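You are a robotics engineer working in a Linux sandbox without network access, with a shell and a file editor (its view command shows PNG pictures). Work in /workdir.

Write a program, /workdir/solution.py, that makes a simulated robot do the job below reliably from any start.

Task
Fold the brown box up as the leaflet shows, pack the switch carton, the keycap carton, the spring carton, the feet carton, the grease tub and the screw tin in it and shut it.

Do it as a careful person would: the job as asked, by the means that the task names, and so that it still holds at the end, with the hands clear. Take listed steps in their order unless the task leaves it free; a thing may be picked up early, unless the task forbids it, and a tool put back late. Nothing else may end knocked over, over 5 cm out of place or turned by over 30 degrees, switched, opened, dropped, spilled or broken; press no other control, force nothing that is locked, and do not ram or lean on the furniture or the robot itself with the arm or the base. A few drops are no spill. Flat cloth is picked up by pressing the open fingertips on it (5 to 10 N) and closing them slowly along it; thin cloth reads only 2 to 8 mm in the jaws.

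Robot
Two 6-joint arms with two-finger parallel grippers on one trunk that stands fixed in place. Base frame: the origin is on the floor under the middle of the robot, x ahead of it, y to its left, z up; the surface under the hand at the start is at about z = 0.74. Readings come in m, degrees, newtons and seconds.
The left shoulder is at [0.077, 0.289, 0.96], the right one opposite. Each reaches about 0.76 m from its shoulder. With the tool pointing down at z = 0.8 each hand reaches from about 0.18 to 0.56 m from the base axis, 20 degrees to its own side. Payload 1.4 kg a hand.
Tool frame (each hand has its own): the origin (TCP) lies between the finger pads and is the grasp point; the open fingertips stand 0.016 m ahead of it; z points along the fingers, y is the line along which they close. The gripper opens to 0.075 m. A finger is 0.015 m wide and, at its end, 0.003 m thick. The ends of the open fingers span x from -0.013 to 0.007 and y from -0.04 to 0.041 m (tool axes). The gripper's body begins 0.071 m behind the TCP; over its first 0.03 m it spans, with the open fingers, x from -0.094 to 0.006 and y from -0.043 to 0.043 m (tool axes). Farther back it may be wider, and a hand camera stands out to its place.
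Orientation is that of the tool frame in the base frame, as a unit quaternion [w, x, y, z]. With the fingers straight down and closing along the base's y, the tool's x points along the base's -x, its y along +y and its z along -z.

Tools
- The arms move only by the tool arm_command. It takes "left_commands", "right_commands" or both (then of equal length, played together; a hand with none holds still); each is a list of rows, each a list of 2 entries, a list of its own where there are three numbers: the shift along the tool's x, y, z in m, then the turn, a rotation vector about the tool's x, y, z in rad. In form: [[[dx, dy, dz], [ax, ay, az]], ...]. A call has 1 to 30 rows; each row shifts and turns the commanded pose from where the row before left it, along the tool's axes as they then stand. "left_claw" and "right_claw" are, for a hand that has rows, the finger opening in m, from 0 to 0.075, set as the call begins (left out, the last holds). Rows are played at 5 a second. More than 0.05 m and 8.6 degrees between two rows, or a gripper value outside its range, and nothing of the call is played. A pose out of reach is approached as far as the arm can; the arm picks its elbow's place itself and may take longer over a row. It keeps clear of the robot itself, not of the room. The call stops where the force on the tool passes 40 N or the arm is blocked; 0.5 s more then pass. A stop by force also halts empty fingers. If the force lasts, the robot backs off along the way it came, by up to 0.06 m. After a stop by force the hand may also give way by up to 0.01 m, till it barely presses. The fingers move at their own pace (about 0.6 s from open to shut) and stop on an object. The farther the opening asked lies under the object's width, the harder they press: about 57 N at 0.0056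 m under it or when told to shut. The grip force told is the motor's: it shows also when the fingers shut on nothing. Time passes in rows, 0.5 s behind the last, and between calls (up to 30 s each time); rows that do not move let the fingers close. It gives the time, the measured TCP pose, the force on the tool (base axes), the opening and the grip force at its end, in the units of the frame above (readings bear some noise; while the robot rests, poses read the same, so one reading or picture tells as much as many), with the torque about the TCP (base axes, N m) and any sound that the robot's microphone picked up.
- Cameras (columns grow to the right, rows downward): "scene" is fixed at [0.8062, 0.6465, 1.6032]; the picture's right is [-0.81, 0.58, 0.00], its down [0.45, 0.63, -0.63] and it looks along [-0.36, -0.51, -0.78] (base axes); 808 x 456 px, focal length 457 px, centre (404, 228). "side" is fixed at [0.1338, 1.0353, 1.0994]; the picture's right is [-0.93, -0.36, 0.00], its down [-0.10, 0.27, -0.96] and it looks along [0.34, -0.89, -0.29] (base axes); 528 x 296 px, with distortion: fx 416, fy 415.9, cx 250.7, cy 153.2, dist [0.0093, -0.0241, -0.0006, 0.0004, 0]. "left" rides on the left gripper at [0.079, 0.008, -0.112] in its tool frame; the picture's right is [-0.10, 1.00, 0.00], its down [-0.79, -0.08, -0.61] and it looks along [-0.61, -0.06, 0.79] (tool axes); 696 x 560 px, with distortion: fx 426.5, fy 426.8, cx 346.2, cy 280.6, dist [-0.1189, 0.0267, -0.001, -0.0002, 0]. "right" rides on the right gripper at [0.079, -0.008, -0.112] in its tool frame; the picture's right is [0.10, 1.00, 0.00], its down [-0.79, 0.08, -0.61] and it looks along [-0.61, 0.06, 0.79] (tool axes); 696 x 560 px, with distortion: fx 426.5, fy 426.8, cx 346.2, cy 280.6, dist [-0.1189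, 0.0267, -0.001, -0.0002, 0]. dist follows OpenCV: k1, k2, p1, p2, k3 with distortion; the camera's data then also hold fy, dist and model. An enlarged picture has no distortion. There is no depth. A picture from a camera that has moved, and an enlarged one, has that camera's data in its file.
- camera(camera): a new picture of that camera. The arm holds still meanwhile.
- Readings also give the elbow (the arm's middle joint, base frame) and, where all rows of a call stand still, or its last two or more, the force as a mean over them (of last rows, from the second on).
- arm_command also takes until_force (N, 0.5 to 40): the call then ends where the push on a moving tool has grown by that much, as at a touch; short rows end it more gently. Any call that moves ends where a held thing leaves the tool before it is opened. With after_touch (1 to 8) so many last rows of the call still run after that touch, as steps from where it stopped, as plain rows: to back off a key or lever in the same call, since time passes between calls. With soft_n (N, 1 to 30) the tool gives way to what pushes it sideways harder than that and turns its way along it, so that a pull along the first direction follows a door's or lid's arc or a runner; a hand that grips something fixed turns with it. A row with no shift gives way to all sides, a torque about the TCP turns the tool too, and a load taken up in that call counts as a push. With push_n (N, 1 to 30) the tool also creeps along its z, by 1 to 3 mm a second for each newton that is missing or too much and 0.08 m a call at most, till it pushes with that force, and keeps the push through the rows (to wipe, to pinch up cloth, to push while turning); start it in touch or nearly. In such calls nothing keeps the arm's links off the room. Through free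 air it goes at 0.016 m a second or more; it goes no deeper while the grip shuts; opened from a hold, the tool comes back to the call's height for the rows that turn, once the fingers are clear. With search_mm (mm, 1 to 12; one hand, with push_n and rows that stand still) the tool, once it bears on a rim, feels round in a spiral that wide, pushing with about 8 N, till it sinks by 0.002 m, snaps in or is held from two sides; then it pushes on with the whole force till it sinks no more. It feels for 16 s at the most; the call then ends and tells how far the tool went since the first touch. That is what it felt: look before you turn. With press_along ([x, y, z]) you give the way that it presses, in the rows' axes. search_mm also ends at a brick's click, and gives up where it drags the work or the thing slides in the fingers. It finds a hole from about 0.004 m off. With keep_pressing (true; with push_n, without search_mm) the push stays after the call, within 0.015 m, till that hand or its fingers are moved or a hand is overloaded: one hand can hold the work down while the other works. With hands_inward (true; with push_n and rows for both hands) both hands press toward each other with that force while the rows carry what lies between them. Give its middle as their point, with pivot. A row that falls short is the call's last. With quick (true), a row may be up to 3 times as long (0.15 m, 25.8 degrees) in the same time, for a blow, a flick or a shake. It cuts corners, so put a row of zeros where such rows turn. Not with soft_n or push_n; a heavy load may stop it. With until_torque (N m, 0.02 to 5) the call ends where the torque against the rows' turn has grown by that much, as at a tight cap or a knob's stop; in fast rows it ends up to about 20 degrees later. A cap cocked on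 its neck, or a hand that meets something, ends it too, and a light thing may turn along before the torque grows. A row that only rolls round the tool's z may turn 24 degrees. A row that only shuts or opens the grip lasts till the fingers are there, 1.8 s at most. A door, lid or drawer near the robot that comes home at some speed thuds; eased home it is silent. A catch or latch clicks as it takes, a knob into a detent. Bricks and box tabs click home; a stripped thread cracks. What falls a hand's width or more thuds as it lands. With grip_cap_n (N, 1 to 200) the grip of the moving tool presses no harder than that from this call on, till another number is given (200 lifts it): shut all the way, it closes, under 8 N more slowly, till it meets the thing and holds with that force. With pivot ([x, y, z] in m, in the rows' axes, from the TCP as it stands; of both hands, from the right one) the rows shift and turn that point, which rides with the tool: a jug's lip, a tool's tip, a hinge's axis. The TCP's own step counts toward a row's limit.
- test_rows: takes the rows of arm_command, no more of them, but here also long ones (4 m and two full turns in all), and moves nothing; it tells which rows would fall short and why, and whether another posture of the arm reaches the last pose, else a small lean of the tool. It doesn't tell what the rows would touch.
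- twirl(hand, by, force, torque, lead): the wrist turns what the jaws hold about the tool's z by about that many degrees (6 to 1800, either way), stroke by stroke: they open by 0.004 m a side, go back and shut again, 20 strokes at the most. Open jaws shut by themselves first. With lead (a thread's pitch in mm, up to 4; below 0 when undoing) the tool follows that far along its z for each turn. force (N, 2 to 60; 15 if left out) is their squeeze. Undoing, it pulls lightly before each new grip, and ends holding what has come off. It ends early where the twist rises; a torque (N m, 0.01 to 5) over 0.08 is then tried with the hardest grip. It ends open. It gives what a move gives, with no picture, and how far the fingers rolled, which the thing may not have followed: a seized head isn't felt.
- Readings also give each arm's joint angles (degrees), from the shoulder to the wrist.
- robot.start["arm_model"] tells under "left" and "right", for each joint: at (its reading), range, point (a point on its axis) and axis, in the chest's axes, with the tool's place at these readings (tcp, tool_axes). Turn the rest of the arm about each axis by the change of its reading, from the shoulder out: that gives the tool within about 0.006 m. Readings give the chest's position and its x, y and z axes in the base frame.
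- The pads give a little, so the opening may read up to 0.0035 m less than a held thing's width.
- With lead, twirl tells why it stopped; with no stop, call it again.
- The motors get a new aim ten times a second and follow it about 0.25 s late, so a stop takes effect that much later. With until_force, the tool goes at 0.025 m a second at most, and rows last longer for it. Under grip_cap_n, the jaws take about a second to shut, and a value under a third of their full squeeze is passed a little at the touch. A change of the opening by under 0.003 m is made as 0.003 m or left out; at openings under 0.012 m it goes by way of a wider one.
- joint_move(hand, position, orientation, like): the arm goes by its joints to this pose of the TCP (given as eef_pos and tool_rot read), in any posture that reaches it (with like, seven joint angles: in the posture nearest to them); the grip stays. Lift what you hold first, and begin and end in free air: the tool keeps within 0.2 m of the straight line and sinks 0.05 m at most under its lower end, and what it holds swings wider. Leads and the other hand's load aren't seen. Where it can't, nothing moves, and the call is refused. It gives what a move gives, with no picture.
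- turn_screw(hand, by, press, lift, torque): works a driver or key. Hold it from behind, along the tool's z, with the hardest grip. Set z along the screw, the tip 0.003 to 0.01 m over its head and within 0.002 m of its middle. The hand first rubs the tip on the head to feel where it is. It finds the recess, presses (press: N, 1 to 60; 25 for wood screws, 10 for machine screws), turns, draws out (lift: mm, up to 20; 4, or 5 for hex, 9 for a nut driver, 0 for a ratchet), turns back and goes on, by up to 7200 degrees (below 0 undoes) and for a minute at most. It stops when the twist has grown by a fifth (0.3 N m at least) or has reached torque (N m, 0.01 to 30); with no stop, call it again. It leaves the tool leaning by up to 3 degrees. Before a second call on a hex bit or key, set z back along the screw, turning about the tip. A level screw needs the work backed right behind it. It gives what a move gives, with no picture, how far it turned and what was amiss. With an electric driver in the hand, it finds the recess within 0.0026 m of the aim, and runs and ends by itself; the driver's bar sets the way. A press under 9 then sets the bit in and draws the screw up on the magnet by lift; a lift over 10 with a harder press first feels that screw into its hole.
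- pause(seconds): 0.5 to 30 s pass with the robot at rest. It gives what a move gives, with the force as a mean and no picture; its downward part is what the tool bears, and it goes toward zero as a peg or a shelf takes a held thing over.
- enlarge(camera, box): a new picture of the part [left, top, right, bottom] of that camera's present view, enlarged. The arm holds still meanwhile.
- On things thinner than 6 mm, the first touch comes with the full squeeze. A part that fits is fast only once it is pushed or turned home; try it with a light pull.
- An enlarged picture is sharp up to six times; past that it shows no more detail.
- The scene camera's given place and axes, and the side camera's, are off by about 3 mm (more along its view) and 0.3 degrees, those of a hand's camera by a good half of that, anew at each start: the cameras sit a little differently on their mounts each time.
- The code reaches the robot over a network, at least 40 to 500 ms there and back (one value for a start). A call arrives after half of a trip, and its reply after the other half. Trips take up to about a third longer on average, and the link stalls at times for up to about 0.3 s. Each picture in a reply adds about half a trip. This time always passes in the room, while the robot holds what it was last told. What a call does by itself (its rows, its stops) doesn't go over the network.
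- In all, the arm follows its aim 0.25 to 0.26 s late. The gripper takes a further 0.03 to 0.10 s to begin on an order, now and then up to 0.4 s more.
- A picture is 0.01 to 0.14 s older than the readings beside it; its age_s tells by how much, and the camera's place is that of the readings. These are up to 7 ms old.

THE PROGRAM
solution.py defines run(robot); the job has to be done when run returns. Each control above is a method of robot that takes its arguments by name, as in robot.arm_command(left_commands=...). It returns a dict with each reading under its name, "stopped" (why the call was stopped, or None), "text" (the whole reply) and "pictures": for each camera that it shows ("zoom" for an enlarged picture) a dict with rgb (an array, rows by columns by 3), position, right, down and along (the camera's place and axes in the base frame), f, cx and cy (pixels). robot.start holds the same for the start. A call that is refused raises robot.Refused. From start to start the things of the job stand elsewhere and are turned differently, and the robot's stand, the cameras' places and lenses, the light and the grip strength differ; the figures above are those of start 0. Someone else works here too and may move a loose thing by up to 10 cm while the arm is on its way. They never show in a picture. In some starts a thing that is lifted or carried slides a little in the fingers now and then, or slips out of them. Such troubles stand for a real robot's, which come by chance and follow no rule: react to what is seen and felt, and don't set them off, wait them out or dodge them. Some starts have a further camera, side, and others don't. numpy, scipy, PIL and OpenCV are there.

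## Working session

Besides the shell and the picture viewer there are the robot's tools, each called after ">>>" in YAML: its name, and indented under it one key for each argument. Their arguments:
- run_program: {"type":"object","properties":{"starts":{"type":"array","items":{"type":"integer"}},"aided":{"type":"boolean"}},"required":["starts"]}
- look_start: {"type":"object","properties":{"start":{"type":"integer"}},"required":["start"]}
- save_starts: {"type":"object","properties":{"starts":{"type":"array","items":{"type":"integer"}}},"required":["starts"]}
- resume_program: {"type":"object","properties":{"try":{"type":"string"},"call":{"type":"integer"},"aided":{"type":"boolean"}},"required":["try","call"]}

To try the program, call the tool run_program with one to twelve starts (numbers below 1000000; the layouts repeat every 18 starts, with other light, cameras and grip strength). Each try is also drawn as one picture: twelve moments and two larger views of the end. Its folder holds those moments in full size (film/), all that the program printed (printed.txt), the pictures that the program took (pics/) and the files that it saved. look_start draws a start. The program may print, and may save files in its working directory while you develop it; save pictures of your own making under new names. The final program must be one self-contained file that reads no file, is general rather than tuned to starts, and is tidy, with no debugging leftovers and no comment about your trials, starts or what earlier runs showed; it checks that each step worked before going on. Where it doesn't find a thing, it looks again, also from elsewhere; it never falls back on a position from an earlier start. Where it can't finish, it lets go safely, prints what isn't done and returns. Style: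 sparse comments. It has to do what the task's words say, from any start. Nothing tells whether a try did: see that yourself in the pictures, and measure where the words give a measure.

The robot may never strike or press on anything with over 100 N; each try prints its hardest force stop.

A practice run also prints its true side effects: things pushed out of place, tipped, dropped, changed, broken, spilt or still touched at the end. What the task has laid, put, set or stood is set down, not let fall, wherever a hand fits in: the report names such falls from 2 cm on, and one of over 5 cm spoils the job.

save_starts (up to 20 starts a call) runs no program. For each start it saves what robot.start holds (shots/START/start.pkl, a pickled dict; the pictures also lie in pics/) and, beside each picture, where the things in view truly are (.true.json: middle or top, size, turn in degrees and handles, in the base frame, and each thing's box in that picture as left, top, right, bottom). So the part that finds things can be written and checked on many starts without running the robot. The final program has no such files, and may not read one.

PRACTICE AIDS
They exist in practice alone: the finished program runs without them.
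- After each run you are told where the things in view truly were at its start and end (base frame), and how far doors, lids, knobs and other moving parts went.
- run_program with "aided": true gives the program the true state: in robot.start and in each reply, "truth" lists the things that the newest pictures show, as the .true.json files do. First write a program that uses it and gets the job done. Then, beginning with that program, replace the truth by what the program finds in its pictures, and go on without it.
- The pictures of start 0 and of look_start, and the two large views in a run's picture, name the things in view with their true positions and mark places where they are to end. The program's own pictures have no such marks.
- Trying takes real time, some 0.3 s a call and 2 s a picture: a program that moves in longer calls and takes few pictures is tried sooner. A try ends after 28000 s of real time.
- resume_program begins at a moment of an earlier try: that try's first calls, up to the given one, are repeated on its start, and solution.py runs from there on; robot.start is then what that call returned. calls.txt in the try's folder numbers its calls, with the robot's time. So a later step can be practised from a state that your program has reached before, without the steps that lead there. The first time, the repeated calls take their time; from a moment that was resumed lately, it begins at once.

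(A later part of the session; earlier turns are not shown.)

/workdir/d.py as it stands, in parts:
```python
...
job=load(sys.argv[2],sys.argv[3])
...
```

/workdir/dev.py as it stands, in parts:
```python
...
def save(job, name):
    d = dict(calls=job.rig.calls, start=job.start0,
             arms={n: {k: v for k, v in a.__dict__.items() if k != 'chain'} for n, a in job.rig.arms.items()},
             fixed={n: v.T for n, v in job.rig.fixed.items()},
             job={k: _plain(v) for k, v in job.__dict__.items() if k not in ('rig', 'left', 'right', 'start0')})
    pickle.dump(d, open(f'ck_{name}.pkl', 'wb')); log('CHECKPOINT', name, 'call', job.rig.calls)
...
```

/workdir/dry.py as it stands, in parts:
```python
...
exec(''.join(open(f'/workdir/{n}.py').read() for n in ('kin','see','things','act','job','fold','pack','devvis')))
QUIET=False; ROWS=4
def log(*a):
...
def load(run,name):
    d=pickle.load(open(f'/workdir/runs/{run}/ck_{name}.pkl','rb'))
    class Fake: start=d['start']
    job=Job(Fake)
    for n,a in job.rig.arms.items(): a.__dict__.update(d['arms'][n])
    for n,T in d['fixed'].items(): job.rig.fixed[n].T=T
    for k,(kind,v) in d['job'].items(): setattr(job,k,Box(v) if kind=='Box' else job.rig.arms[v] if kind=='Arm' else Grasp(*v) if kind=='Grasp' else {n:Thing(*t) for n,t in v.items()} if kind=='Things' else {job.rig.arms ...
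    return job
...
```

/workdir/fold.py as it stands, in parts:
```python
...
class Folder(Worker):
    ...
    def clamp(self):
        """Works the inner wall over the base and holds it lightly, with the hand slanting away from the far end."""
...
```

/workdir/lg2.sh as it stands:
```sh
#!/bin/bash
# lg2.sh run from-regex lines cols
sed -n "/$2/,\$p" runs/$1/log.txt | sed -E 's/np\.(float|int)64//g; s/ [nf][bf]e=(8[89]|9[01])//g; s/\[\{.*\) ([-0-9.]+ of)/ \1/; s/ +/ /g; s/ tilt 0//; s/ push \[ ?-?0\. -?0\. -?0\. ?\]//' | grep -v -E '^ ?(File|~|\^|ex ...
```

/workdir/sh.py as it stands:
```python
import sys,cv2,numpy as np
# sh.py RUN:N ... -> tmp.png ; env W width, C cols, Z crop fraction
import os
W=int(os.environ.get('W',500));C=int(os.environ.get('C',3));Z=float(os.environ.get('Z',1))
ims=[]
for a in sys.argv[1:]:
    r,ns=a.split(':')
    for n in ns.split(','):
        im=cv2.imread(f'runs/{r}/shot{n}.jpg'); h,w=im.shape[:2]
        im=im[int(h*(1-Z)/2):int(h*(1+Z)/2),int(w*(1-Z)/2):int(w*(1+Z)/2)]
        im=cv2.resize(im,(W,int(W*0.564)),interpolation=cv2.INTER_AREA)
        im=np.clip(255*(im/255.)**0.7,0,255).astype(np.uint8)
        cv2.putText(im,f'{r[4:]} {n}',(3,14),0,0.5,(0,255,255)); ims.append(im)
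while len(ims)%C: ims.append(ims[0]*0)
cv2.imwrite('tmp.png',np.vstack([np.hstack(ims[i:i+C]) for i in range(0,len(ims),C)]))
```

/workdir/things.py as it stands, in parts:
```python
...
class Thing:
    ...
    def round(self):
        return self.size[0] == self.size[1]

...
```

```bash
cd /workdir && cat > e93.py <<'EOF'
def experiment(job):
    print(job.holds, job.box['x'], job.box['y'], job.box['yaw'], job.offset)
    job.clamp()
EOF
sed -i 's/^QUIET=False; ROWS=4/QUIET=False; ROWS=9/' dry.py; python3 d.py e93.py 084_start29 rolled; cat dev.py | head -70; sed -n 1,30p act.py; sed -n 1,20p kin.py; sed -n 1,12p fold.py; sed -n 1,10p job.py
```

```text
{<dry.Arm object at 0x7efc5016fd90>: (18, 0, -10, 1)} 0.3893416202266052 0.11381358008217501 1.8246876072959062 [ 0.013  -0.0011  0.    ]
    right (-40, -5) [35 39] -1:oh/bones 17
    right (-40, -8) [34 39] -9:oh/bones 17
    right (-35, -5) [33 37] -5:oh/bones 16
    right (-40, -11) [32 39] -16:oh/bones 17
    right (-35, -8) [31 37] -13:oh/bones 16
    right (-30, -5) [31 35] -3:oh/bones 17
    right (-35, -11) [29 37] -20:oh/bones 16
    right (-30, -8) [29 35] -9:oh/bones 17
    right (-30, -11) [27 35] -16:oh/bones 17
TROUBLE no hand gets at the front wall


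import pickle, os
LOG = open('log.txt', 'w')
def log(*a):
    print(*[x.round(2) if isinstance(x, np.ndarray) else round(x, 4) if isinstance(x, float) else x for x in a], file=LOG, flush=True)
_call = Rig.call
def _counted(self, control, **k):
    self.calls = getattr(self, 'calls', 0) + 1
    r = _call(self, control, **k)
    if 'truth' in r: self.truth = r['truth']
    if r.get('text'):
        for l in r['text'].split('\n'):
            if not l.startswith(('left_', 'right_', 'chest', 'clock', 'left joints', 'right joints', 'taken', 'stops so far')) and 'times; it has' not in l: log('   TEXT', self.calls, l)
    return r
Rig.call = _counted
def _plain(o):
    if isinstance(o, Box): return ('Box', dict(o))
    if isinstance(o, View): return ('View', {k: v for k, v in o.__dict__.items() if k not in ('light',)})
    if isinstance(o, Arm): return ('Arm', o.name)
    if isinstance(o, Grasp): return ('Grasp', (o.name, o.r, o.along, o.slant, o.flip, o.inset))
    if isinstance(o, dict) and o and all(isinstance(t, Thing) for t in o.values()): return ('Things', {k: (t.name, t.T, t.size) for k, t in o.items()})
    if isinstance(o, dict) and o and all(isinstance(t, Grasp) for t in o.values()): return ('Holds', {k.name: _plain(t)[1] for k, t in o.items()})
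    return ('raw', o)
def save(job, name):
    d = dict(calls=job.rig.calls, start=job.start0,
             arms={n: {k: v for k, v in a.__dict__.items() if k != 'chain'} for n, a in job.rig.arms.items()},
             fixed={n: v.T for n, v in job.rig.fixed.items()},
             job={k: _plain(v) for k, v in job.__dict__.items() if k not in ('rig', 'left', 'right', 'start0')})
    pickle.dump(d, open(f'ck_{name}.pkl', 'wb')); log('CHECKPOINT', name, 'call', job.rig.calls)
def begin(robot):
    if not RESUME:
        job = Job(robot); job.start0 = {k: v for k, v in robot.start.items()}; job.rig.calls = 0
        return job
    d = pickle.load(open(f'/workdir/runs/{RESUME[0]}/ck_{RESUME[1]}.pkl', 'rb'))
    class Fake:
        start = d['start']
    job = Job(Fake); job.rig.robot = robot; job.start0 = d['start']; job.rig.calls = d['calls']
    for n, a in job.rig.arms.items(): a.__dict__.update(d['arms'][n])
    for n, T in d['fixed'].items(): job.rig.fixed[n].T = T
    for k, (kind, v) in d['job'].items(): setattr(job, k, Box(v) if kind == 'Box' else job.rig.arms[v] if kind == 'Arm' else Grasp(*v) if kind == 'Grasp' else {n: Thing(*t) for n, t in v.items()} if kind == 'Things' else {job.rig.arms[n]: Grasp(*t) for n, t in v.items()} if kind == 'Holds' else v)
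    return job
SHOTS = []
def snap(job, label, around=(0, 0, 30), size=0.25, cams=('scene',), truth=True):
    for c in cams:
        v = job.rig.picture(c, apply(job.box.frame, np.array(around) / 1000), size) if c not in OTHER else job.rig.picture(c)
        SHOTS.append((label, v.rgb))
    msg = ''
    if truth and getattr(job.rig, 'truth', None):
        try:
            tb = true_box(job.rig.truth); b = [t for t in job.rig.truth if t['name'] == 'brown box'][0]
            msg = f"x {tb['x']:.4f} y {tb['y']:.4f} yaw {tb['yaw']:.1f} z {b['centre'][2]} tilt {b.get('tilt')} " + ' '.join(f'{k}={tb[k]:.0f}' for k in tb.known if abs(tb[k]) > 0.5)
            job.tb = tb
        except Exception as e: msg = repr(e)
    log(f'[{len(SHOTS) - 1}]', label, '|', short(msg))
def short(m):
    for a in ('near', 'far'):
        for b in ('front', 'back'): m = m.replace(f'{a} {b} ear', a[0] + b[0] + 'e')
    return m
def state(job, arm):
    Bi = inv(job.box.frame)
    log('    ', arm.name, 'tip', (1000 * apply(Bi @ arm.now, arm.contact)).round(1), 'lag', (1000 * Bi[:3, :3] @ (apply(arm.now, arm.contact) - apply(arm.goal, arm.contact))).round(1), 'push', (Bi[:3, :3] @ arm.push).round(1), 'F', (Bi[:3, :3] @ arm.force).round(1), 'open', round(1000 * arm.opening, 1), 'grip', (job.rig.reply or {}).get(arm.name + '_grasp_force'))
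def finish(cols=3, width=540):
    if SHOTS:
        ims = [cv2.resize(s[1], None, fx=width / s[1].shape[1], fy=width / s[1].shape[1], interpolation=cv2.INTER_AREA) if s[1].shape[1] / s[1].shape[0] > 1.5 else cv2.resize(s[1][:440], (int(width * 0.564 * 696 / 440), int(width * 0.564)), interpolation=cv2.INTER_AREA) for s in SHOTS]
        for k in range(0, len(ims), 12):
            tile(ims[k:k + 12], f'sheet{k // 12}.png', cols, 1.0, [f'{i} {s[0]}' for i, s in enumerate(SHOTS)][k:k + 12])
        for i, s in enumerate(SHOTS): Image.fromarray(s[1]).save(f'shot{i}.jpg', quality=90)
def run(robot):
    import traceback


# ---------------------------------------------------------------- the arms

STIFFNESS = np.array([80.0, 80, 80, 10, 10, 10])
OPEN = 0.075
TIP = np.array([0.0, 0.0, 0.0155])


def surface(solids, step=0.009):
    points = []
    for corners in solids:
        for a, b, c in corners[ConvexHull(corners).simplices]:
            n = math.ceil(max(map(np.linalg.norm, (a - b, b - c, c - a))) / step)
            points += [a + (i * (b - a) + j * (c - a)) / n for i in range(n + 1) for j in range(n + 1 - i)]
    points = np.array(points)
    return points[np.unique(np.round(points / step), axis=0, return_index=True)[1]]


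CAMERA = block((-0.02, 0.105), (-0.02, 0.02), (-0.14, -0.105))
BODY = surface(hand_solids(0)[:2] + [CAMERA], 0.012)
FINGER = surface(hand_solids(0)[5:], 0.006)
BONE = 0.038
PLATFORM = np.array([0.163, 0.0, 0.865])
SHORTFALL = r"short by ([\d.]+) m and ([\d.]+) degrees"
PARTING = r"row (\d+) \((\w+) hand\): the held thing left"


class Trouble(Exception):
    """A step did not work."""
import contextlib
import functools
import itertools
import math
import re

import cv2
import numpy as np
from scipy.optimize import least_squares
from scipy.spatial import ConvexHull, cKDTree
from scipy.spatial.transform import Rotation as Rot

np.set_printoptions(precision=4, suppress=True, linewidth=160)
EX, EY, EZ = np.eye(3)
OTHER = {"left": "right", "right": "left"}


def unit(v):
    v = np.asarray(v, float)
    return v / np.linalg.norm(v)


# ---------------------------------------------------------------- folding

WALLED = {"near": 90, "far": 90, "front": 90, "rim": 82, "inner": 98, "near front ear": 90, "far front ear": 90}
STATIONS = {"near side": (0.385, 0.215, 22), "ears": (0.388, 0.21, -10), "front": (0.385, 0.19, -6), "roll": (0.39, 0.115, 1),
            "near wing": (0.42, 0.105, 12), "far wing": (0.375, 0.125, 50), "packing": (0.38, 0.11, -4)}
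EDGE = 0.274


def stationed(box, station):
    return box.but(zip(PLACE, STATIONS[station] + (0, 0, 0)))


# ---------------------------------------------------------------- moving about

FAR = 0.64
KEEP, SAG, CREEP = 0.6, 2.0, 5.5
LEVERS = np.array([0.5, 0.5, 0.4, 0.25, 0.25, 0.22])


def leaning(degrees, toward, y):
```

```bash
cd /workdir && sed -n 152,340p fold.py
```

```text
    def doubt(self, name, degrees):
        return {} if name in self.locked else {name: degrees}

    def grips(self, arm):
        return arm.opening > 0.001 and self.rig.reply[arm.name + "_grasp_force"] > 0.8

    def pinch(self, grasps, plans, aheads=(0,), arms=None, spots=None, avoid=None, also=()):
        """Takes a panel by its faces, so that one of the plans (cost, states of the box) can follow.

        grasps holds (cost, grasp); the hand may come at a low panel steeper, by one of aheads (degrees).
        With spots, the other hand first holds the box down at one of them."""
        rig, name = self.rig, grasps[0][1].name

        def onset(grasp, ahead, back):
            turned, sine = self.box.but({name: self.box[name] + ahead}), math.sin(math.radians(ahead))
            opening = 0.024 + 0.0004 * ahead + 0.003 * grasp.inset
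            if abs(grasp.slant) > 50:
                return shifted(grasp.tool(turned, back), -self.box.panels()[name][:3, 2] * grasp.r * sine / 1000), opening
            back = back * (1 + 0.08 * grasp.inset) - 0.6 * max(ahead - 31, 0)
            return grasp.tool(turned, back, 0.5 * (grasp.r + width(name)) * sine), opening

        options = [(cost + more + 0.25 * ahead, arm, (grasp, ahead, plan),
                    [onset(grasp, ahead, back) + (self.box,) for back in (40, 0)] + [(grasp.tool(box), CARD, box) for box in plan])
                   for arm in arms or (self.left, self.right) for cost, grasp in grasps for more, plan in plans for ahead in aheads]
        if grasps[0][1].inset:
            also = ("rim", "inner", "near front ear", "far front ear")
        while True:
            arm, (grasp, ahead, plan) = self.choose(options, (name,) + also, f"the {name} panel", [] if spots else avoid)
            try:
                if spots:
                    poses = [onset(grasp, ahead, back)[0] for back in (40, 0)] + [grasp.tool(box, back) for box in plan for back in (0, 45)]
                    self.weigh(self.other(arm), spots, 9, arm.hull(poses) + arm.hull())
                break
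            except NoWay:
                options = [option for option in options if (option[2][0].slant, option[2][0].flip) != (grasp.slant, grasp.flip)]
        arm.contact = TIP
        self.approach(arm, lambda: onset(grasp, ahead, 40), **self.doubt(name, 3))
        rig.move(arm, onset(grasp, ahead, 0)[0], step=0.012)
        if (inv(arm.goal) @ arm.now)[2, 3] < -0.014:
            raise Trouble(f"the {arm.name} hand doesn't get over the {name} panel")
        self.box = bent(self.box, name, ahead)
        shut = grasp.tool(self.box)
        self.holds[arm] = grasp
        rig.play({arm: line(arm.goal, shut, 0.008) + [shut] * 3}, {arm: 0.0}, grip_cap_n=200)
        state(self, arm)
        self.check_holds()
        return arm, plan

    def check_holds(self):
        for arm, grasp in self.holds.items():
            if not self.grips(arm) or arm.opening > 0.007 + 0.002 * grasp.inset:
                raise Trouble(f"the {arm.name} hand has no hold on the {grasp.name} panel")

    def steer(self, arms, box, pushes=None, step=0.01, degrees=4.0):
        """Brings the box to a new state by the panels that these arms hold."""
        n = 2
        for arm in arms:
            ends = [self.holds[arm].tool(blend(self.box, box, u)) for u in np.linspace(0, 1, 5)]
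            n = max(n, math.ceil(sum(len(line(A, B, step / 10, degrees / 10)) for A, B in zip(ends[:-1], ends[1:])) / 10))
        states = [blend(self.box, box, (i + 1) / n) for i in range(n)]
        self.rig.play({arm: list(map(self.holds[arm].tool, states)) for arm in arms}, {}, pushes)
        self.box = Box(box)
        self.check_holds()

    def release(self, arm):
        self.rig.press(arm, 0 * EZ, 4)
        self.rig.grip(arm, 0.026 + 0.002 * self.holds.pop(arm).inset, grip_cap_n=200)
        self.withdraw(arm)

    def carry(self, arm, place):
        """Slides the box by the wall that an arm holds, lifting it a little."""
        goal = self.box.but({key: place[key] for key in PLACE})
        self.rig.press(arm, -3 * EZ, 3)
        self.holds[arm].r += 1000 * np.clip((arm.now - arm.goal)[2, 3], -0.003, 0.008)
        if apart(self.box, goal) > 0.01:
            self.rig.press(arm, 1.5 * EZ, 2)
            self.steer([arm], goal, step=0.006, degrees=2)
            for _ in range(3):
                self.rig.track(arm, arm.goal, [(EX, -2.5, 2.5), (EY, -2.5, 2.5), (EZ, 1.5, 1.5)])
            state(self, arm)
            self.rig.press(arm, -1 * EZ, 3)

    def bring(self, station, within=0.015):
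        """Draws the box to a station by whichever wall a hand gets at."""
        walls = ["front"] if "front" in self.locked else []
        walls += [name for name in ("near", "far") if self.box[name] > 65]
        for _ in range(3):
            goal = stationed(self.box, station)
            if apart(self.box, goal) < (0.011 if self.troubled else within):
                return
            for name in walls:
                plans = [(40 * (1 - part), [squared(blend(self.box, goal, u * part), name) for u in (0.5, 1)]) for part in (1, 0.5)]
                with contextlib.suppress(NoWay):
                    arm, plan = self.pinch(wall_grasps(name), plans, [squared(self.box, name)[name] - self.box[name]])
                    break
            else:
                raise NoWay("no hand gets at the box")
            self.carry(arm, plan[1])
            self.release(arm)
            self.look(arm, **self.doubt(name, 5))
            self.rest(arm)

    def hold(self, arm, station, force=10):
        """The arm holds the box down at a station: the left by the near side, the right by the finished front wall."""
        if arm not in self.holds:
            self.bring(station, 0.06)
            name = "front" if arm is self.right else "near"
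            placed = squared(stationed(self.box, station), name)
            if arm is self.right:
                grasps = wall_grasps("front")
                states = [tipped(placed, -16)] + [stationed(self.box, name) for name in ("near wing", "far wing", "packing")]
            else:
                best, states = (0, [tipped(placed, 21, "lid")]) if station == "ears" else (20, [tipped(placed, 14), stationed(placed, "roll")])
                grasps = [(0.6 * abs(slant - best), Grasp("near", 33, -42, slant, flip)) for slant in (20, 15, 10, 0) for flip in (1, -1)]
            self.pinch(grasps, [(0, states)], [placed[name] - self.box[name]], [arm])
        before = self.box
        self.carry(arm, stationed(self.box, station))
        self.rig.press(arm, -force * EZ, 4)
        if self.box is not before:
            self.look()

    def overbend(self, arm, name, to, rest):
        """Holds a pinched panel far over till its crease has given, and brings it back to where it will stay."""
        self.steer([arm], self.box.but({name: to}), {arm: 0 * EZ}, degrees=3)
        snap(self, f'{name} {to}', 1000 * apply(inv(self.box.frame), arm.now[:3, 3]), 0.3); state(self, arm)
        self.pause(18)
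        self.steer([arm], self.box.but({name: max(settled(rest, to, 99), 70)}), degrees=6)
        self.box[name] = settled(rest, to, 99)

    def lever(self):
        """The left hand tips the blank, so that the right can take the flat far side by its front ear and turn it up."""
        left, right, ear = self.left, self.right, "far front ear"
        self.hold(left, "ears", 0)
        flat = self.box
        self.steer([left], tipped(flat, 21, "lid"), degrees=2)
        self.look(roll=3, pitch=2, z=0.004, front=3, back=3, lid=3, far=3, **{ear: 3})
        grasps = [(0.1 * abs(slant + 10), Grasp(ear, 38, 0, slant, flip)) for slant in range(-30, 11, 5) for flip in (1, -1)]
        plans = [(0.5 * (85 - to) + 0.1 * by, [self.box.but({ear: by}, far=a) for a in (to / 2, to)]) for to in (85, 75, 65) for by in (10, 25)]
        up = self.pinch(grasps, plans, (10, 20, 30), [right])[1][-1]
        self.steer([right], self.box.but({ear: up[ear]}, far=up["far"]), degrees=3)
        snap(self, 'far up', size=0.4); state(self, left); state(self, right)
        self.pause(12)
        self.steer([right], self.box.but({ear: settled(0, up[ear], 99)}, far=settled(0, up["far"], 14)))
        self.release(right)
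        self.rest(right)
        self.steer([left], self.box.but({key: flat[key] for key in PLACE}, back=0, lid=5), degrees=3)
        self.release(left)
        self.look(left, near=5, far=8, lid=5, **{ear: 5})

    def side(self, name, station):
        """Raises a side wall and bends it over so far that it stays upright."""
        for _ in range(8):
            rest = self.box[name]
            if rest > 83:
                return
            upright = self.box.but({name: 90})
            placed = stationed(upright, station)
            course = [upright, blend(upright, placed, 0.5), placed]
            plans = [(1.5 * (153 - to), course + [placed.but({name: a}) for a in (120, to)]) for to in (153, 150, 146)]
            if rest < 45 or apart(upright, placed) > 0.015:
                plans += [(40, course), (50, course[:2])]
            try:
                if rest < 25:
                    raise NoWay("too low to pinch")
                arm, plan = self.pinch(wall_grasps(name), plans, (5, 15, 25, 32, 40) if rest < 70 else (0,), [self.left])
            except NoWay:
                if rest > 60:
                    self.bring(station)
                elif name == "near":
                    self.drag()
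                    self.hook()
                else:
                    self.lever()
                continue
            self.steer([arm], self.box.but({name: 90}), {arm: -3 * EZ})
            self.carry(arm, plan[-1])
            self.overbend(arm, name, plan[-1][name], rest)
            self.release(arm)
            # The flat front and back have pushed the ears outward.
            ears = offspring(name)[1:]
            self.box.update({ear: -13 for ear in ears})
            self.look(arm, **{crease: 5 for crease in [name] + ears})
        raise Trouble(f"the {name} side won't stay up")

    def sides(self):
        self.side("near", "near side")
        save(self, 'near')
        self.side("far", "ears")
```

```bash
cd /workdir && python3 - <<'EOF'
import pickle,glob,numpy as np
for r in sorted(glob.glob('runs/08*'))+sorted(glob.glob('runs/07[5-9]*')):
    try:
        d=pickle.load(open(r+'/ck_0.pkl','rb'))
    except Exception as e: continue
    p=d['start']['pictures']['scene']
    print(r,np.round(p['position'],2),np.round(p['along'],2),round(p['f']),list(d['start']['pictures']))
for n in range(0,20):
    try: s=pickle.load(open(f'shots/{n}/start.pkl','rb'))
    except: continue
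    p=s['pictures']['scene']; print(n,np.round(p['position'],2),np.round(p['along'],2),round(p['f']),list(s['pictures']))
EOF
./lg2.sh 084_start31 'CHECKPOINT 12 ' 70 190
```

```text
runs/080_start10 [ 0.84 -0.42  1.48] [-0.37  0.58 -0.72] 533 ['scene', 'right', 'left', 'side']
runs/080_start5 [0.17 0.73 1.57] [ 0.28 -0.57 -0.77] 432 ['scene', 'right', 'left', 'side']
runs/080_start8 [0.15 0.85 1.42] [ 0.33 -0.68 -0.65] 433 ['scene', 'right', 'left', 'side']
runs/080_start9 [ 0.82 -0.67  1.6 ] [-0.37  0.62 -0.69] 626 ['scene', 'right', 'left', 'side']
runs/084_start29 [0.02 0.76 1.4 ] [ 0.39 -0.68 -0.62] 467 ['scene', 'right', 'left', 'side']
runs/084_start30 [ 0.39 -0.81  1.45] [ 0.06  0.81 -0.58] 626 ['scene', 'right', 'left', 'side']
runs/084_start31 [0.22 0.92 1.32] [ 0.25 -0.8  -0.55] 481 ['scene', 'right', 'left', 'side']
runs/084_start32 [0.02 1.18 1.56] [ 0.29 -0.78 -0.55] 626 ['scene', 'right', 'left', 'side']
runs/078_start4 [0.05 0.75 1.48] [ 0.43 -0.57 -0.7 ] 534 ['scene', 'right', 'left', 'side']
runs/078_start5 [0.17 0.73 1.57] [ 0.28 -0.57 -0.77] 432 ['scene', 'right', 'left', 'side']
runs/078_start6 [0.36 0.96 1.33] [ 0.12 -0.83 -0.55] 486 ['scene', 'right', 'left', 'side']
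runs/078_start7 [0.56 0.83 1.42] [-0.07 -0.76 -0.65] 457 ['scene', 'right', 'left', 'side']
0 [0.81 0.65 1.6 ] [-0.36 -0.51 -0.78] 457 ['scene', 'right', 'left', 'side']
1 [0.06 1.53 1.79] [ 0.24 -0.79 -0.57] 626 ['scene', 'right', 'left', 'side']
2 [-0.24  0.98  1.59] [ 0.48 -0.65 -0.59] 626 ['scene', 'right', 'left', 'side']
3 [0.64 0.85 1.57] [-0.15 -0.66 -0.74] 456 ['scene', 'right', 'left', 'side']
4 [0.05 0.75 1.48] [ 0.43 -0.57 -0.7 ] 534 ['scene', 'right', 'left', 'side']
5 [0.17 0.73 1.57] [ 0.28 -0.57 -0.77] 432 ['scene', 'right', 'left', 'side']
6 [0.36 0.96 1.33] [ 0.12 -0.83 -0.55] 486 ['scene', 'right', 'left', 'side']
7 [0.56 0.83 1.42] [-0.07 -0.76 -0.65] 457 ['scene', 'right', 'left', 'side']
8 [0.15 0.85 1.42] [ 0.33 -0.68 -0.65] 433 ['scene', 'right', 'left', 'side']
9 [ 0.82 -0.67  1.6 ] [-0.37  0.62 -0.69] 626 ['scene', 'right', 'left', 'side']
10 [ 0.84 -0.42  1.48] [-0.37  0.58 -0.72] 533 ['scene', 'right', 'left', 'side']
11 [0.02 0.82 1.36] [ 0.38 -0.72 -0.59] 521 ['scene', 'right', 'left', 'side']
12 [ 0.29 -0.77  1.58] [ 0.14  0.74 -0.65] 626 ['scene', 'right', 'left', 'side']
13 [0.41 0.85 1.44] [ 0.06 -0.73 -0.68] 435 ['scene', 'right', 'left', 'side']
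14 [0.9  0.63 1.55] [-0.46 -0.48 -0.75] 465 ['scene', 'right', 'left', 'side']
15 [0.18 1.1  1.71] [ 0.23 -0.71 -0.67] 616 ['scene', 'right', 'left', 'side']
16 [-0.22  1.02  1.56] [ 0.46 -0.69 -0.55] 626 ['scene', 'right', 'left', 'side']
17 [0.3  0.86 1.51] [ 0.16 -0.67 -0.72] 421 ['scene', 'right', 'left', 'side']
CHECKPOINT 12 call 690
choose the foot of the box right (0, 1, 40) -1.3 of 17
look 694 0.61/149 0.40/84 [0.3 0.5 3.2] err -0.6 2.7 0.1 rim=82/88 inner=98/91
choose the lid's back left (-30, 1, 66) -1.5 of 7
[21] lower 23 | x 0.3849 y 0.1075 yaw -4.1 z 0.742 front=90 inner=91 rim=88 back=86 lid=40
 left tip [-1.8 67.6 73.8] lag [-1.8 -0.6 0. ] push [-0. -2.8 0.2] F [-0.3 3.6 -0.4] open 68.0 grip 0.2
choose the tuck right (0, 1) -7.5 of 5
[22] tucking | x 0.3861 y 0.1051 yaw -3.4 z 0.741 tuck=118 lid=52 rim=88 back=90 inner=91 front=90
 right tip [ 2.2 -50.3 94.3] lag [ 2.2 0.9 -0.9] push [-0. 3.5 2. ] F [ 0.4 -3.6 -2. ] open 0.0 grip 1.0
 left tip [ 0.5 56.4 69.3] lag [0.5 0.6 3.9] push [-0. -3.9 -9. ] F [-0.5 3.7 9.2] open 68.2 grip 0.7
[23] tucking | x 0.3859 y 0.1015 yaw -3.5 z 0.741 rim=88 tuck=114 inner=91 front=90 back=90 lid=67
 right tip [ 2.5 -66.5 58.1] lag [2.5 0.5 0.3] push [-0. 1.8 2. ] F [ 0.7 -2.1 -2.9] open 0.0 grip 0.7
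 left tip [ 0.6 49.3 63.6] lag [ 0.6 -0.9 6.5] push [-0. -1.9 -9. ] F [-2.3 4.5 11.4] open 67.9 grip 0.9
 left tip [ 0.4 49.5 58.2] lag [0.4 1.5 9.4] push [ 0. 0. -10.] F [-5.2 5.6 18. ] open 67.8 grip 0.0
choose a place to look from right [[-0.5987 -0.7915 0.1228 0.3 ] -9.0 of 367
look 813 0.48/123 0.47/135 [1.2 0.6 1.4] err 0.7 -0.2 -0.2 rim=82/88 inner=98/92 back=29/? lid=55/? tuck=86/57
TROUBLE shutting the box the lid doesn't stay shut
[24] trouble | x 0.3829 y 0.0997 yaw -4.6 z 0.741 rim=88 front=90 inner=92 tuck=57 near=90
 left tip [-359. 402.2 202.3] lag [-0.3 0.4 -0.7] F [0.4 0.4 0. ] open 67.9 grip 0.0
 right tip [ -53.3 -313.7 245.9] lag [ 0.5 -1.3 -1.8] F [ 0.4 -0.4 0. ] open 0.0 grip 0.9
choose a place to look from left [[-0.2531 0.8884 0.383 0.27 ] 2.2 of 351
choose a place to look from right [[-0.1228 -0.9848 0.1228 0.3 ] -1.7 of 366
look 827 0.41/118 0.44/62 0.49/187 [-0.1 -0.4 0.2] err -0.1 -13.6 -0.3 rim=82/88 back=45/? lid=61/51 tuck=48/57 nbe=94/89
choose the front panel left ((22, 0, 0, -1), 0.0, [{'x': n -7.3 of 81
astray ['back', 'lid'] [ 59.21 185. ] [ 53.87 124. ]
look 831 0.21/90 0.43/95 [ 0.6 -0.3 0.3] err -0.8 -10.9 0.0 rim=82/88 inner=98/92
TROUBLE shutting the box the box doesn't look as expected
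[25] trouble | x 0.3828 y 0.0998 yaw -4.6 z 0.741 rim=88 front=90 inner=92 far=89 near=90
 left tip [ 1.5 -74. 73.5] lag [0.3 3. 1.7] F [-2.4 0.6 -0.6] open 34.9 grip 0.1
 right tip [ -57.1 -303.1 245.5] lag [-2.2 -1.3 -1.8] F [ 0.6 -0.3 0.3] open 20.0 grip 0.0
choose a place to look from left [[-0.3536 0.866 0.3536 0.27 ] 6.1 of 351
choose a place to look from right [[-0.1228 -0.9848 0.1228 0.3 ] -2.0 of 366
astray ['lid'] [183.79 430. ] [184.03 429. ]
look 846 0.53/125 0.31/115 0.43/190 [0.8 0.1 0.2] err -0.4 -14.0 -0.5 rim=82/88 back=49/52 lid=61/51 tuck=62/57 nbe=94/89
choose the front panel right ((22, 0, 0, -1), 0.0, [{'x': n -7.4 of 100
astray ['back', 'lid'] [19.73 75. ] [21.41 40. ]
look 849 0.21/19 0.28/56 [0.2 0.1 0.2] err 2.0 -15.1 -0.5 rim=82/88 inner=98/92
TROUBLE shutting the box the box doesn't look as expected
[26] trouble | x 0.3828 y 0.0998 yaw -4.6 z 0.741 rim=88 front=90 inner=92 far=89 near=90
 left tip [-134.1 314. 206.2] lag [-1.3 -1.1 -1.7] F [-0.9 -0.1 0. ] open 55.0 grip 0.1
 right tip [ -3.4 -77.1 67.4] lag [ 1.1 1.3 -3.3] F [-0.6 -0.4 0.5] open 34.0 grip 0.2
choose a place to look from left [[-0.3536 0.866 0.3536 0.27 ] 6.3 of 351
choose a place to look from right [[-0.1228 -0.9848 0.1228 0.3 ] -2.4 of 366
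look 865 0.31/133 0.50/112 0.58/196 [ 1.1 -0. 0.2] err -0.4 -13.3 -0.6 rim=82/88 back=52/52 lid=62/51 tuck=31/57 nbe=94/89
choose the front panel left ((22, 0, 0, -1), 0.0, [{'x': n -7.5 of 82
TROUBLE shutting the box the left hand has no free way
[27] trouble | x 0.3829 y 0.0999 yaw -4.4 z 0.741 near wing=88 lid=51 tuck=57 back=52 rim=88
 left tip [-137.1 311.4 205.7] lag [-2.4 -1.8 -1.8] F [0.3 1.4 1.4] open 74.9 grip 0.1
 right tip [ -50.9 -301.8 248. ] lag [ 1.8 -0. -0.7] F [ 1.1 -0.2 0.6] open 54.0 grip 0.2
choose a place to look from left [[-0.5417 0.6428 0.5417 0.27 ] 8.2 of 352
choose a place to look from right [[-0.1228 -0.9848 0.1228 0.3 ] -2.2 of 366
look 879 0.49/111 0.37/115 0.54/194 [-0.8 0.1 -0.4] err -2.4 -14.7 -0.3 rim=82/88 back=41/? lid=63/51 tuck=51/57 nbe=94/89
choose the front panel left ((22, -25, 0, -1), 0.0, [{'x': -6.8 of 100
astray ['back', 'lid'] [ 43.6 184. ] [ 51.97 128. ]
look 883 0.30/91 0.18/93 [ 0.5 -0.8 0.4] err -0.7 -13.7 0.5 rim=82/88 inner=98/92 tuck=51/57
TROUBLE shutting the box the box doesn't look as expected
[28] trouble | x 0.3828 y 0.0998 yaw -4.6 z 0.741 rim=88 front=90 inner=92 near=90 far=89 tuck=57
 left tip [-19.5 -76.3 75.1] lag [1.5 2. 0.6] F [0.4 0.2 0.9] open 34.9 grip 0.1
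 right tip [ -56.1 -301. 244.6] lag [-1.8 -1.2 -2.5] F [ 0.5 0. -0.2] open 74.0 grip 0.1
[29] end | x 0.3828 y 0.0998 yaw -4.6 z 0.741 rim=88 front=90 inner=92 near=90 far=89 near wing=88
```

```bash
cd /workdir && ./lg2.sh 084_start30 'CHECKPOINT 11 ' 70 190
```

```text
CHECKPOINT 11 call 667
choose the screw tin right (45, 25, (0.06)) -3.8 of 18
choose a place for the screw tin right <<run_path>.Thing object at 0x 2.1 of 79
things 669 screw tin scr L 1.04 [2, -6, 0]
 right tip [ 212. -268.6 11.1] lag [-2.6 -1.7 -5.8] F [-3.4 -1.5 0.7] open 33.8 grip 16.1
choose a place for the screw tin right <<run_path>.Thing object at 0x 2.1 of 79
look 681 0.64/140 0.63/96 [-0.9 1.8 -3.2] err 7.5 0.1 -0.4 rim=82/87 inner=98/92
 TEXT 686 stopped in row 8 (right hand): the held thing left the tool; the commanded pose is now the measured one
TROUBLE packing the screw tin a move was stopped: stopped in row 8 (right hand): the held thing left the tool; the commanded pose is now the measured one
[21] trouble | x 0.3733 y 0.1110 yaw -4.2 z 0.741 inner=92 front=90 rim=87 near=89 far=89
 left tip [-122. 293. 206.5] lag [ 4.5 1.2 -0.4] F [-0.4 -0.7 0. ] open 26.0 grip 0.0
 right tip [ -6.3 -19. 2.3] lag [0. 0. 0.] F [0.2 0.8 0. ] open 0.2 grip 0.0
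look 698 0.59/200 err 8.0 1.3 -0.3 back=29/23 lid=30/34
things 701 swi P 1.12 [10, 4, -2] -2 key P 1.09 [9, 2, -2] -1 spr P 0.97 [29, -12, -2] 0 fee P 1.15 [11, 0, -2] 0 gre P 1.26 [12, 2, -2] scr P 1.14 [3, -7, -11]
CHECKPOINT 12 call 701
choose the foot of the box right (0, 1, 40) 2.0 of 16
look 704 0.68/57 0.72/76 [1.6 0.1 1. ] err 7.6 0.8 -0.3 rim=82/87 inner=98/92
choose the lid's back left (-20, 1, 66) -3.5 of 8
[22] lower 23 | x 0.3727 y 0.1067 yaw -3.9 z 0.742 front=90 inner=92 rim=87 back=81 lid=43
 left tip [ 1.5 68.4 73.2] lag [ 1.5 0.2 -0.5] push [-0. -3.2 0.8] F [-0.6 2.1 -0.3] open 68.2 grip 0.2
choose the tuck right (0, 1) -7.5 of 5
[23] tucking | x 0.3729 y 0.1077 yaw -3.5 z 0.741 tuck=120 back=84 lid=66 rim=87 inner=92 front=90
 right tip [ 1. -51.5 94.8] lag [ 1. -0.3 -0.4] push [-0. 3.5 -0.1] F [-0.7 -4.4 0.5] open 0.0 grip 39.0
 left tip [-0.3 55.2 66.3] lag [-0.3 -0.6 0.8] push [-0. -3.2 -0.2] F [-0.8 3.6 1.6] open 68.0 grip 0.1
[24] tucking | x 0.3738 y 0.1063 yaw -3.6 z 0.741 tuck=118 rim=87 inner=92 front=90 back=90 lid=74
 right tip [ -1.6 -66.3 58.1] lag [-1.6 0.7 0.2] push [0. 1.7 1. ] F [-0.4 -1.9 -0.5] open 0.0 grip 39.0
 left tip [ 1.1 47.3 59.2] lag [ 1.1 -3. 2.1] push [-0. -1.5 -5. ] F [-1.1 2.1 4.2] open 68.0 grip 0.2
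 left tip [ 1.1 48.9 48.7] lag [ 1.1 0.9 -0.1] push [ 0. 0. -1.9] F [-2.4 1.7 6.2] open 68.0 grip 0.0
choose a place to look from right [[-0.5987 -0.7915 0.1228 0.3 ] -8.1 of 355
look 821 0.45/118 0.49/79 [ 0.5 -0.3 0.1] err 9.2 5.7 -0.2 rim=82/87 inner=98/92 back=91/88 lid=73/? tuck=91/?
TROUBLE shutting the box the lid doesn't stay shut
[25] trouble | x 0.3739 y 0.1077 yaw -3.5 z 0.741 back=88 rim=87 front=90 near wing=88 inner=92
 left tip [-128.3 299.6 204.1] lag [4.6 1.1 1.1] F [ 0.4 -0.3 -0.8] open 68.0 grip 0.1
 right tip [ -60.3 -326.9 248. ] lag [-0.8 0.1 0.1] F [ 0.8 -0.4 0.3] open 0.0 grip 39.0
choose a place to look from left [[-0.2531 0.8884 0.383 0.27 ] 8.2 of 288
choose a place to look from right [[-0.5987 -0.7915 0.1228 0.3 ] -7.8 of 355
astray ['lid'] [105.22 265. ] [155.07 226. ]
look 834 0.69/80 0.75/54 0.65/92 [0.1 0. 1.4] err 8.9 -0.5 -0.4 rim=82/87 inner=98/92 back=89/88 lid=94/? tuck=60/87
CHECKPOINT 13 call 834
[26] end | x 0.3739 y 0.1077 yaw -3.5 z 0.741 rim=87 front=90 back=88 inner=92 tuck=87
```

```bash
cd /workdir && Z=0.8 python3 sh.py 084_start31:21,22,23,24 && ls runs/084_start31 | head -60 && ls runs/084_start31/film && ./lg2.sh 084_start31 'CHECKPOINT 4 ' 22 190; grep -h "^things" runs/084_start31/log.txt | cut -c1-200
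```

```text
calls.txt
ck_0.pkl
ck_1.pkl
ck_10.pkl
ck_11.pkl
ck_12.pkl
ck_2.pkl
ck_3.pkl
ck_4.pkl
ck_5.pkl
ck_6.pkl
ck_7.pkl
ck_8.pkl
ck_9.pkl
ck_near.pkl
ck_rolled.pkl
film
film.png
log.txt
look101.pkl
look118.pkl
look124.pkl
look132.pkl
look135.pkl
look153.pkl
look156.pkl
look171.pkl
look180.pkl
look193.pkl
look196.pkl
look211.pkl
look222.pkl
look237.pkl
look240.pkl
look255.pkl
look263.pkl
look276.pkl
look278.pkl
look282.pkl
look326.pkl
look335.pkl
look338.pkl
look399.pkl
look403.pkl
look426.pkl
look429.pkl
look443.pkl
look445.pkl
look449.pkl
look46.pkl
look467.pkl
look476.pkl
look480.pkl
look49.pkl
look494.pkl
look506.pkl
look509.pkl
look523.pkl
look534.pkl
look537.pkl
00_0s.png
01_39s.png
02_86s.png
03_136s.png
04_244s.png
05_372s.png
06_605s.png
07_830s.png
08_1052s.png
09_1239s.png
10_1527s.png
11_1762s.png
CHECKPOINT 4 call 467
 right tip [ 1.8 -77.2 20.8] lag [1.8 0.8 1.7] push [-0.6 -0.4 1.5] F [ 0.6 0.2 -0.6] open 8.6 grip 49.5
look 476 0.85/54 err -0.9 -4.8 -0.2 rim=82/89 inner=98/92
choose the near wing panel left ((36, (-62.0), np.fl 12.1 of 45
look 480 0.69/102 0.59/133 [-0. -1.1 1.4] err -3.4 -1.5 -0.7 rim=82/89 inner=98/92 near wing=0/0
 left tip [-124.3 155.8 146.5] lag [3.8 1.1 2.3] F [-0.1 1.8 -1.1] open 2.0 grip 49.8
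[18] near wing 150.0 | x 0.4221 y 0.1075 yaw 13.3 z 0.741 inner=92 front=90 rim=89 near wing=148 tuck=-1 lid=33
 left tip [-69.5 156.8 147.7] lag [-3.7 1.9 3.5] F [-1.4 0.6 0.3] open 2.0 grip 50.4
look 494 0.80/80 0.56/191 [-0.6 -1.7 -0.4] err -5.5 3.5 -1.1 rim=82/89 inner=98/92 near wing=89/88
 right tip [ 1.6 -78.4 20.5] lag [ 1.6 -0.4 2.1] push [-0.5 0.2 1.5] F [ 1.4 -1.2 1.1] open 8.6 grip 50.6
look 506 0.66/182 err -4.7 0.3 -0.7 rim=82/89 inner=98/92 nbe=94/89
choose the far wing panel left ((36, (62.0), np.flo -2.2 of 120
look 509 0.57/80 0.61/88 [-0.8 0.7 -0.2] err -3.1 0.2 -0.7 rim=82/89 inner=98/92 far wing=1/1
 left tip [133.3 166.3 141.8] lag [ 0.3 -0.2 0.9] F [ 0.2 -0.1 1.3] open 1.9 grip 50.0
[19] far wing 160.0 | x 0.3812 y 0.1241 yaw 50.3 z 0.741 inner=92 front=90 rim=89 far wing=157 tuck=-14 lid=31
 left tip [ 63.2 155.3 145.1] lag [ 0.1 -0.1 -0. ] F [ 2.1 -0.7 0.3] open 2.0 grip 49.5
look 523 0.63/177 0.57/182 [ 2.4 -2.9 0.7] err -3.5 2.5 -0.2 rim=82/89 inner=98/92 far wing=97/94
CHECKPOINT 5 call 525
 right tip [ -0.4 -78. 20.7] lag [-0.4 0. 2.1] push [-0.1 -0.1 1.5] F [ 0.7 0.3 -0.1] open 8.6 grip 49.8
look 534 0.66/47 err -4.9 -0.8 -0.8 rim=82/89 inner=98/92
choose the tuck panel left ((24, 0, -15, 1), 0, [{'x': np 0.0 of 267
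look 537 0.62/47 0.59/135 [-0.4 0. -0.8] err -5.5 1.3 -0.8 rim=82/89 inner=98/92 tuck=-1/-1
things 567   swi L 0.89 [-2, -8, 0] 3 key L 0.87 [-2, -6, 0] -2 spr L 1.02 [-3, -7, 0] 3 fee L 0.83 [-2, -6, 0] 3 gre L 1.24 [-3, -7, 0] scr L 1.27 [-3, -6, 0]
things 569 switch carton  swi L 0.97 [-2, -5, 0] 3
things 586 switch carton  swi P 1.11 [-1, 1, -2] 0
things 588 keycap carton  key L 0.97 [-1, -8, 0] -2
things 608 keycap carton  key P 1.07 [-1, 0, -2] -2
things 610 spring carton  spr L 0.93 [-5, -5, 0] 3
things 629 spring carton  spr P 1.09 [-1, -1, -2] 0
things 631 feet carton  fee L 0.98 [-3, -3, 0] 3
things 650 feet carton  fee P 1.14 [0, 2, -2] -1
things 652 grease tub  gre L 1.20 [1, -7, 0]
things 670 grease tub  gre P 1.27 [-2, 0, -2]
things 672 screw tin  scr L 1.19 [-3, -9, 0]
things 690 screw tin  scr P 1.28 [0, -1, -2]
```

View /workdir/tmp.png

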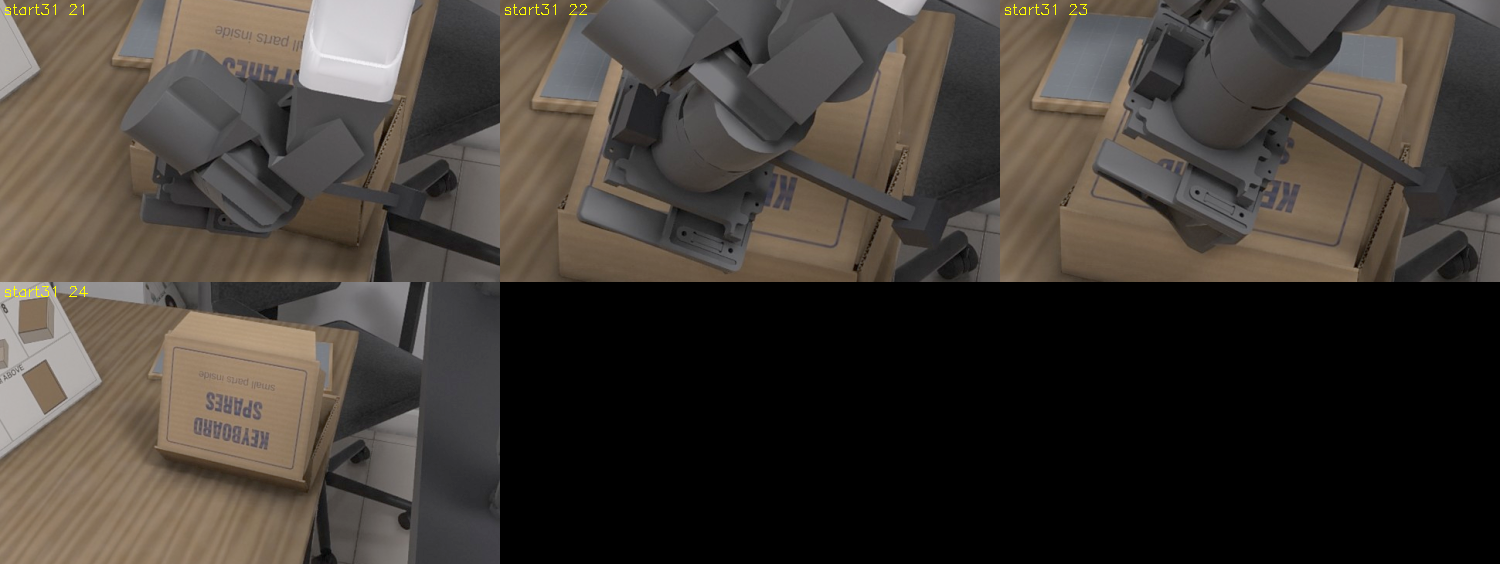

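```bash
cd /workdir && python3 - <<'EOF'
from PIL import Image
import glob
a=[Image.open(f'runs/084_start31/shot{i}.jpg') for i in (22,23)]
print([x.size for x in a])
W=a[0].size[0]
im=Image.new('RGB',(1500,600))
for k,x in enumerate(a):
    w,h=x.size
    im.paste(x.crop((int(w*0.5),int(h*0.1),w,h)).resize((600,600)),(k*600,0))
im.save('tmp.png')
EOF
ls runs/084_start31/pics | tail -30; grep -n "" runs/084_start31/calls.txt | sed -n '690,812p' | cut -c1-150 | awk 'NR%6==0'
```

```text
[(808, 456), (808, 456)]
904_right.json
904_right.png
906_zoom.json
906_zoom.png
907_right.json
907_right.png
908_zoom.json
908_zoom.png
918_zoom.json
918_zoom.png
921_left.json
921_left.png
923_right.json
923_right.png
924_zoom.json
924_zoom.png
934_zoom.json
934_zoom.png
936_left.json
936_left.png
938_right.json
938_right.png
941_zoom.json
941_zoom.png
942_left.json
942_left.png
943_zoom.json
943_zoom.png
950_zoom.json
950_zoom.png
695:695 1378.1 s arm_command
701:701 1394.0 s arm_command
707:707 1399.3 s arm_command
713:713 1404.1 s arm_command
719:719 1408.9 s arm_command
725:725 1413.6 s arm_command
731:731 1417.8 s arm_command
737:737 1422.6 s arm_command
743:743 1429.3 s arm_command
749:749 1434.8 s arm_command
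755:755 1439.5 s arm_command
761:761 1444.3 s arm_command
767:767 1449.2 s arm_command
773:773 1453.4 s enlarge
779:779 1458.3 s arm_command
785:785 1463.1 s arm_command
791:791 1467.9 s arm_command
797:797 1473.1 s arm_command
803:803 1477.8 s arm_command
809:809 1508.6 s arm_command
```

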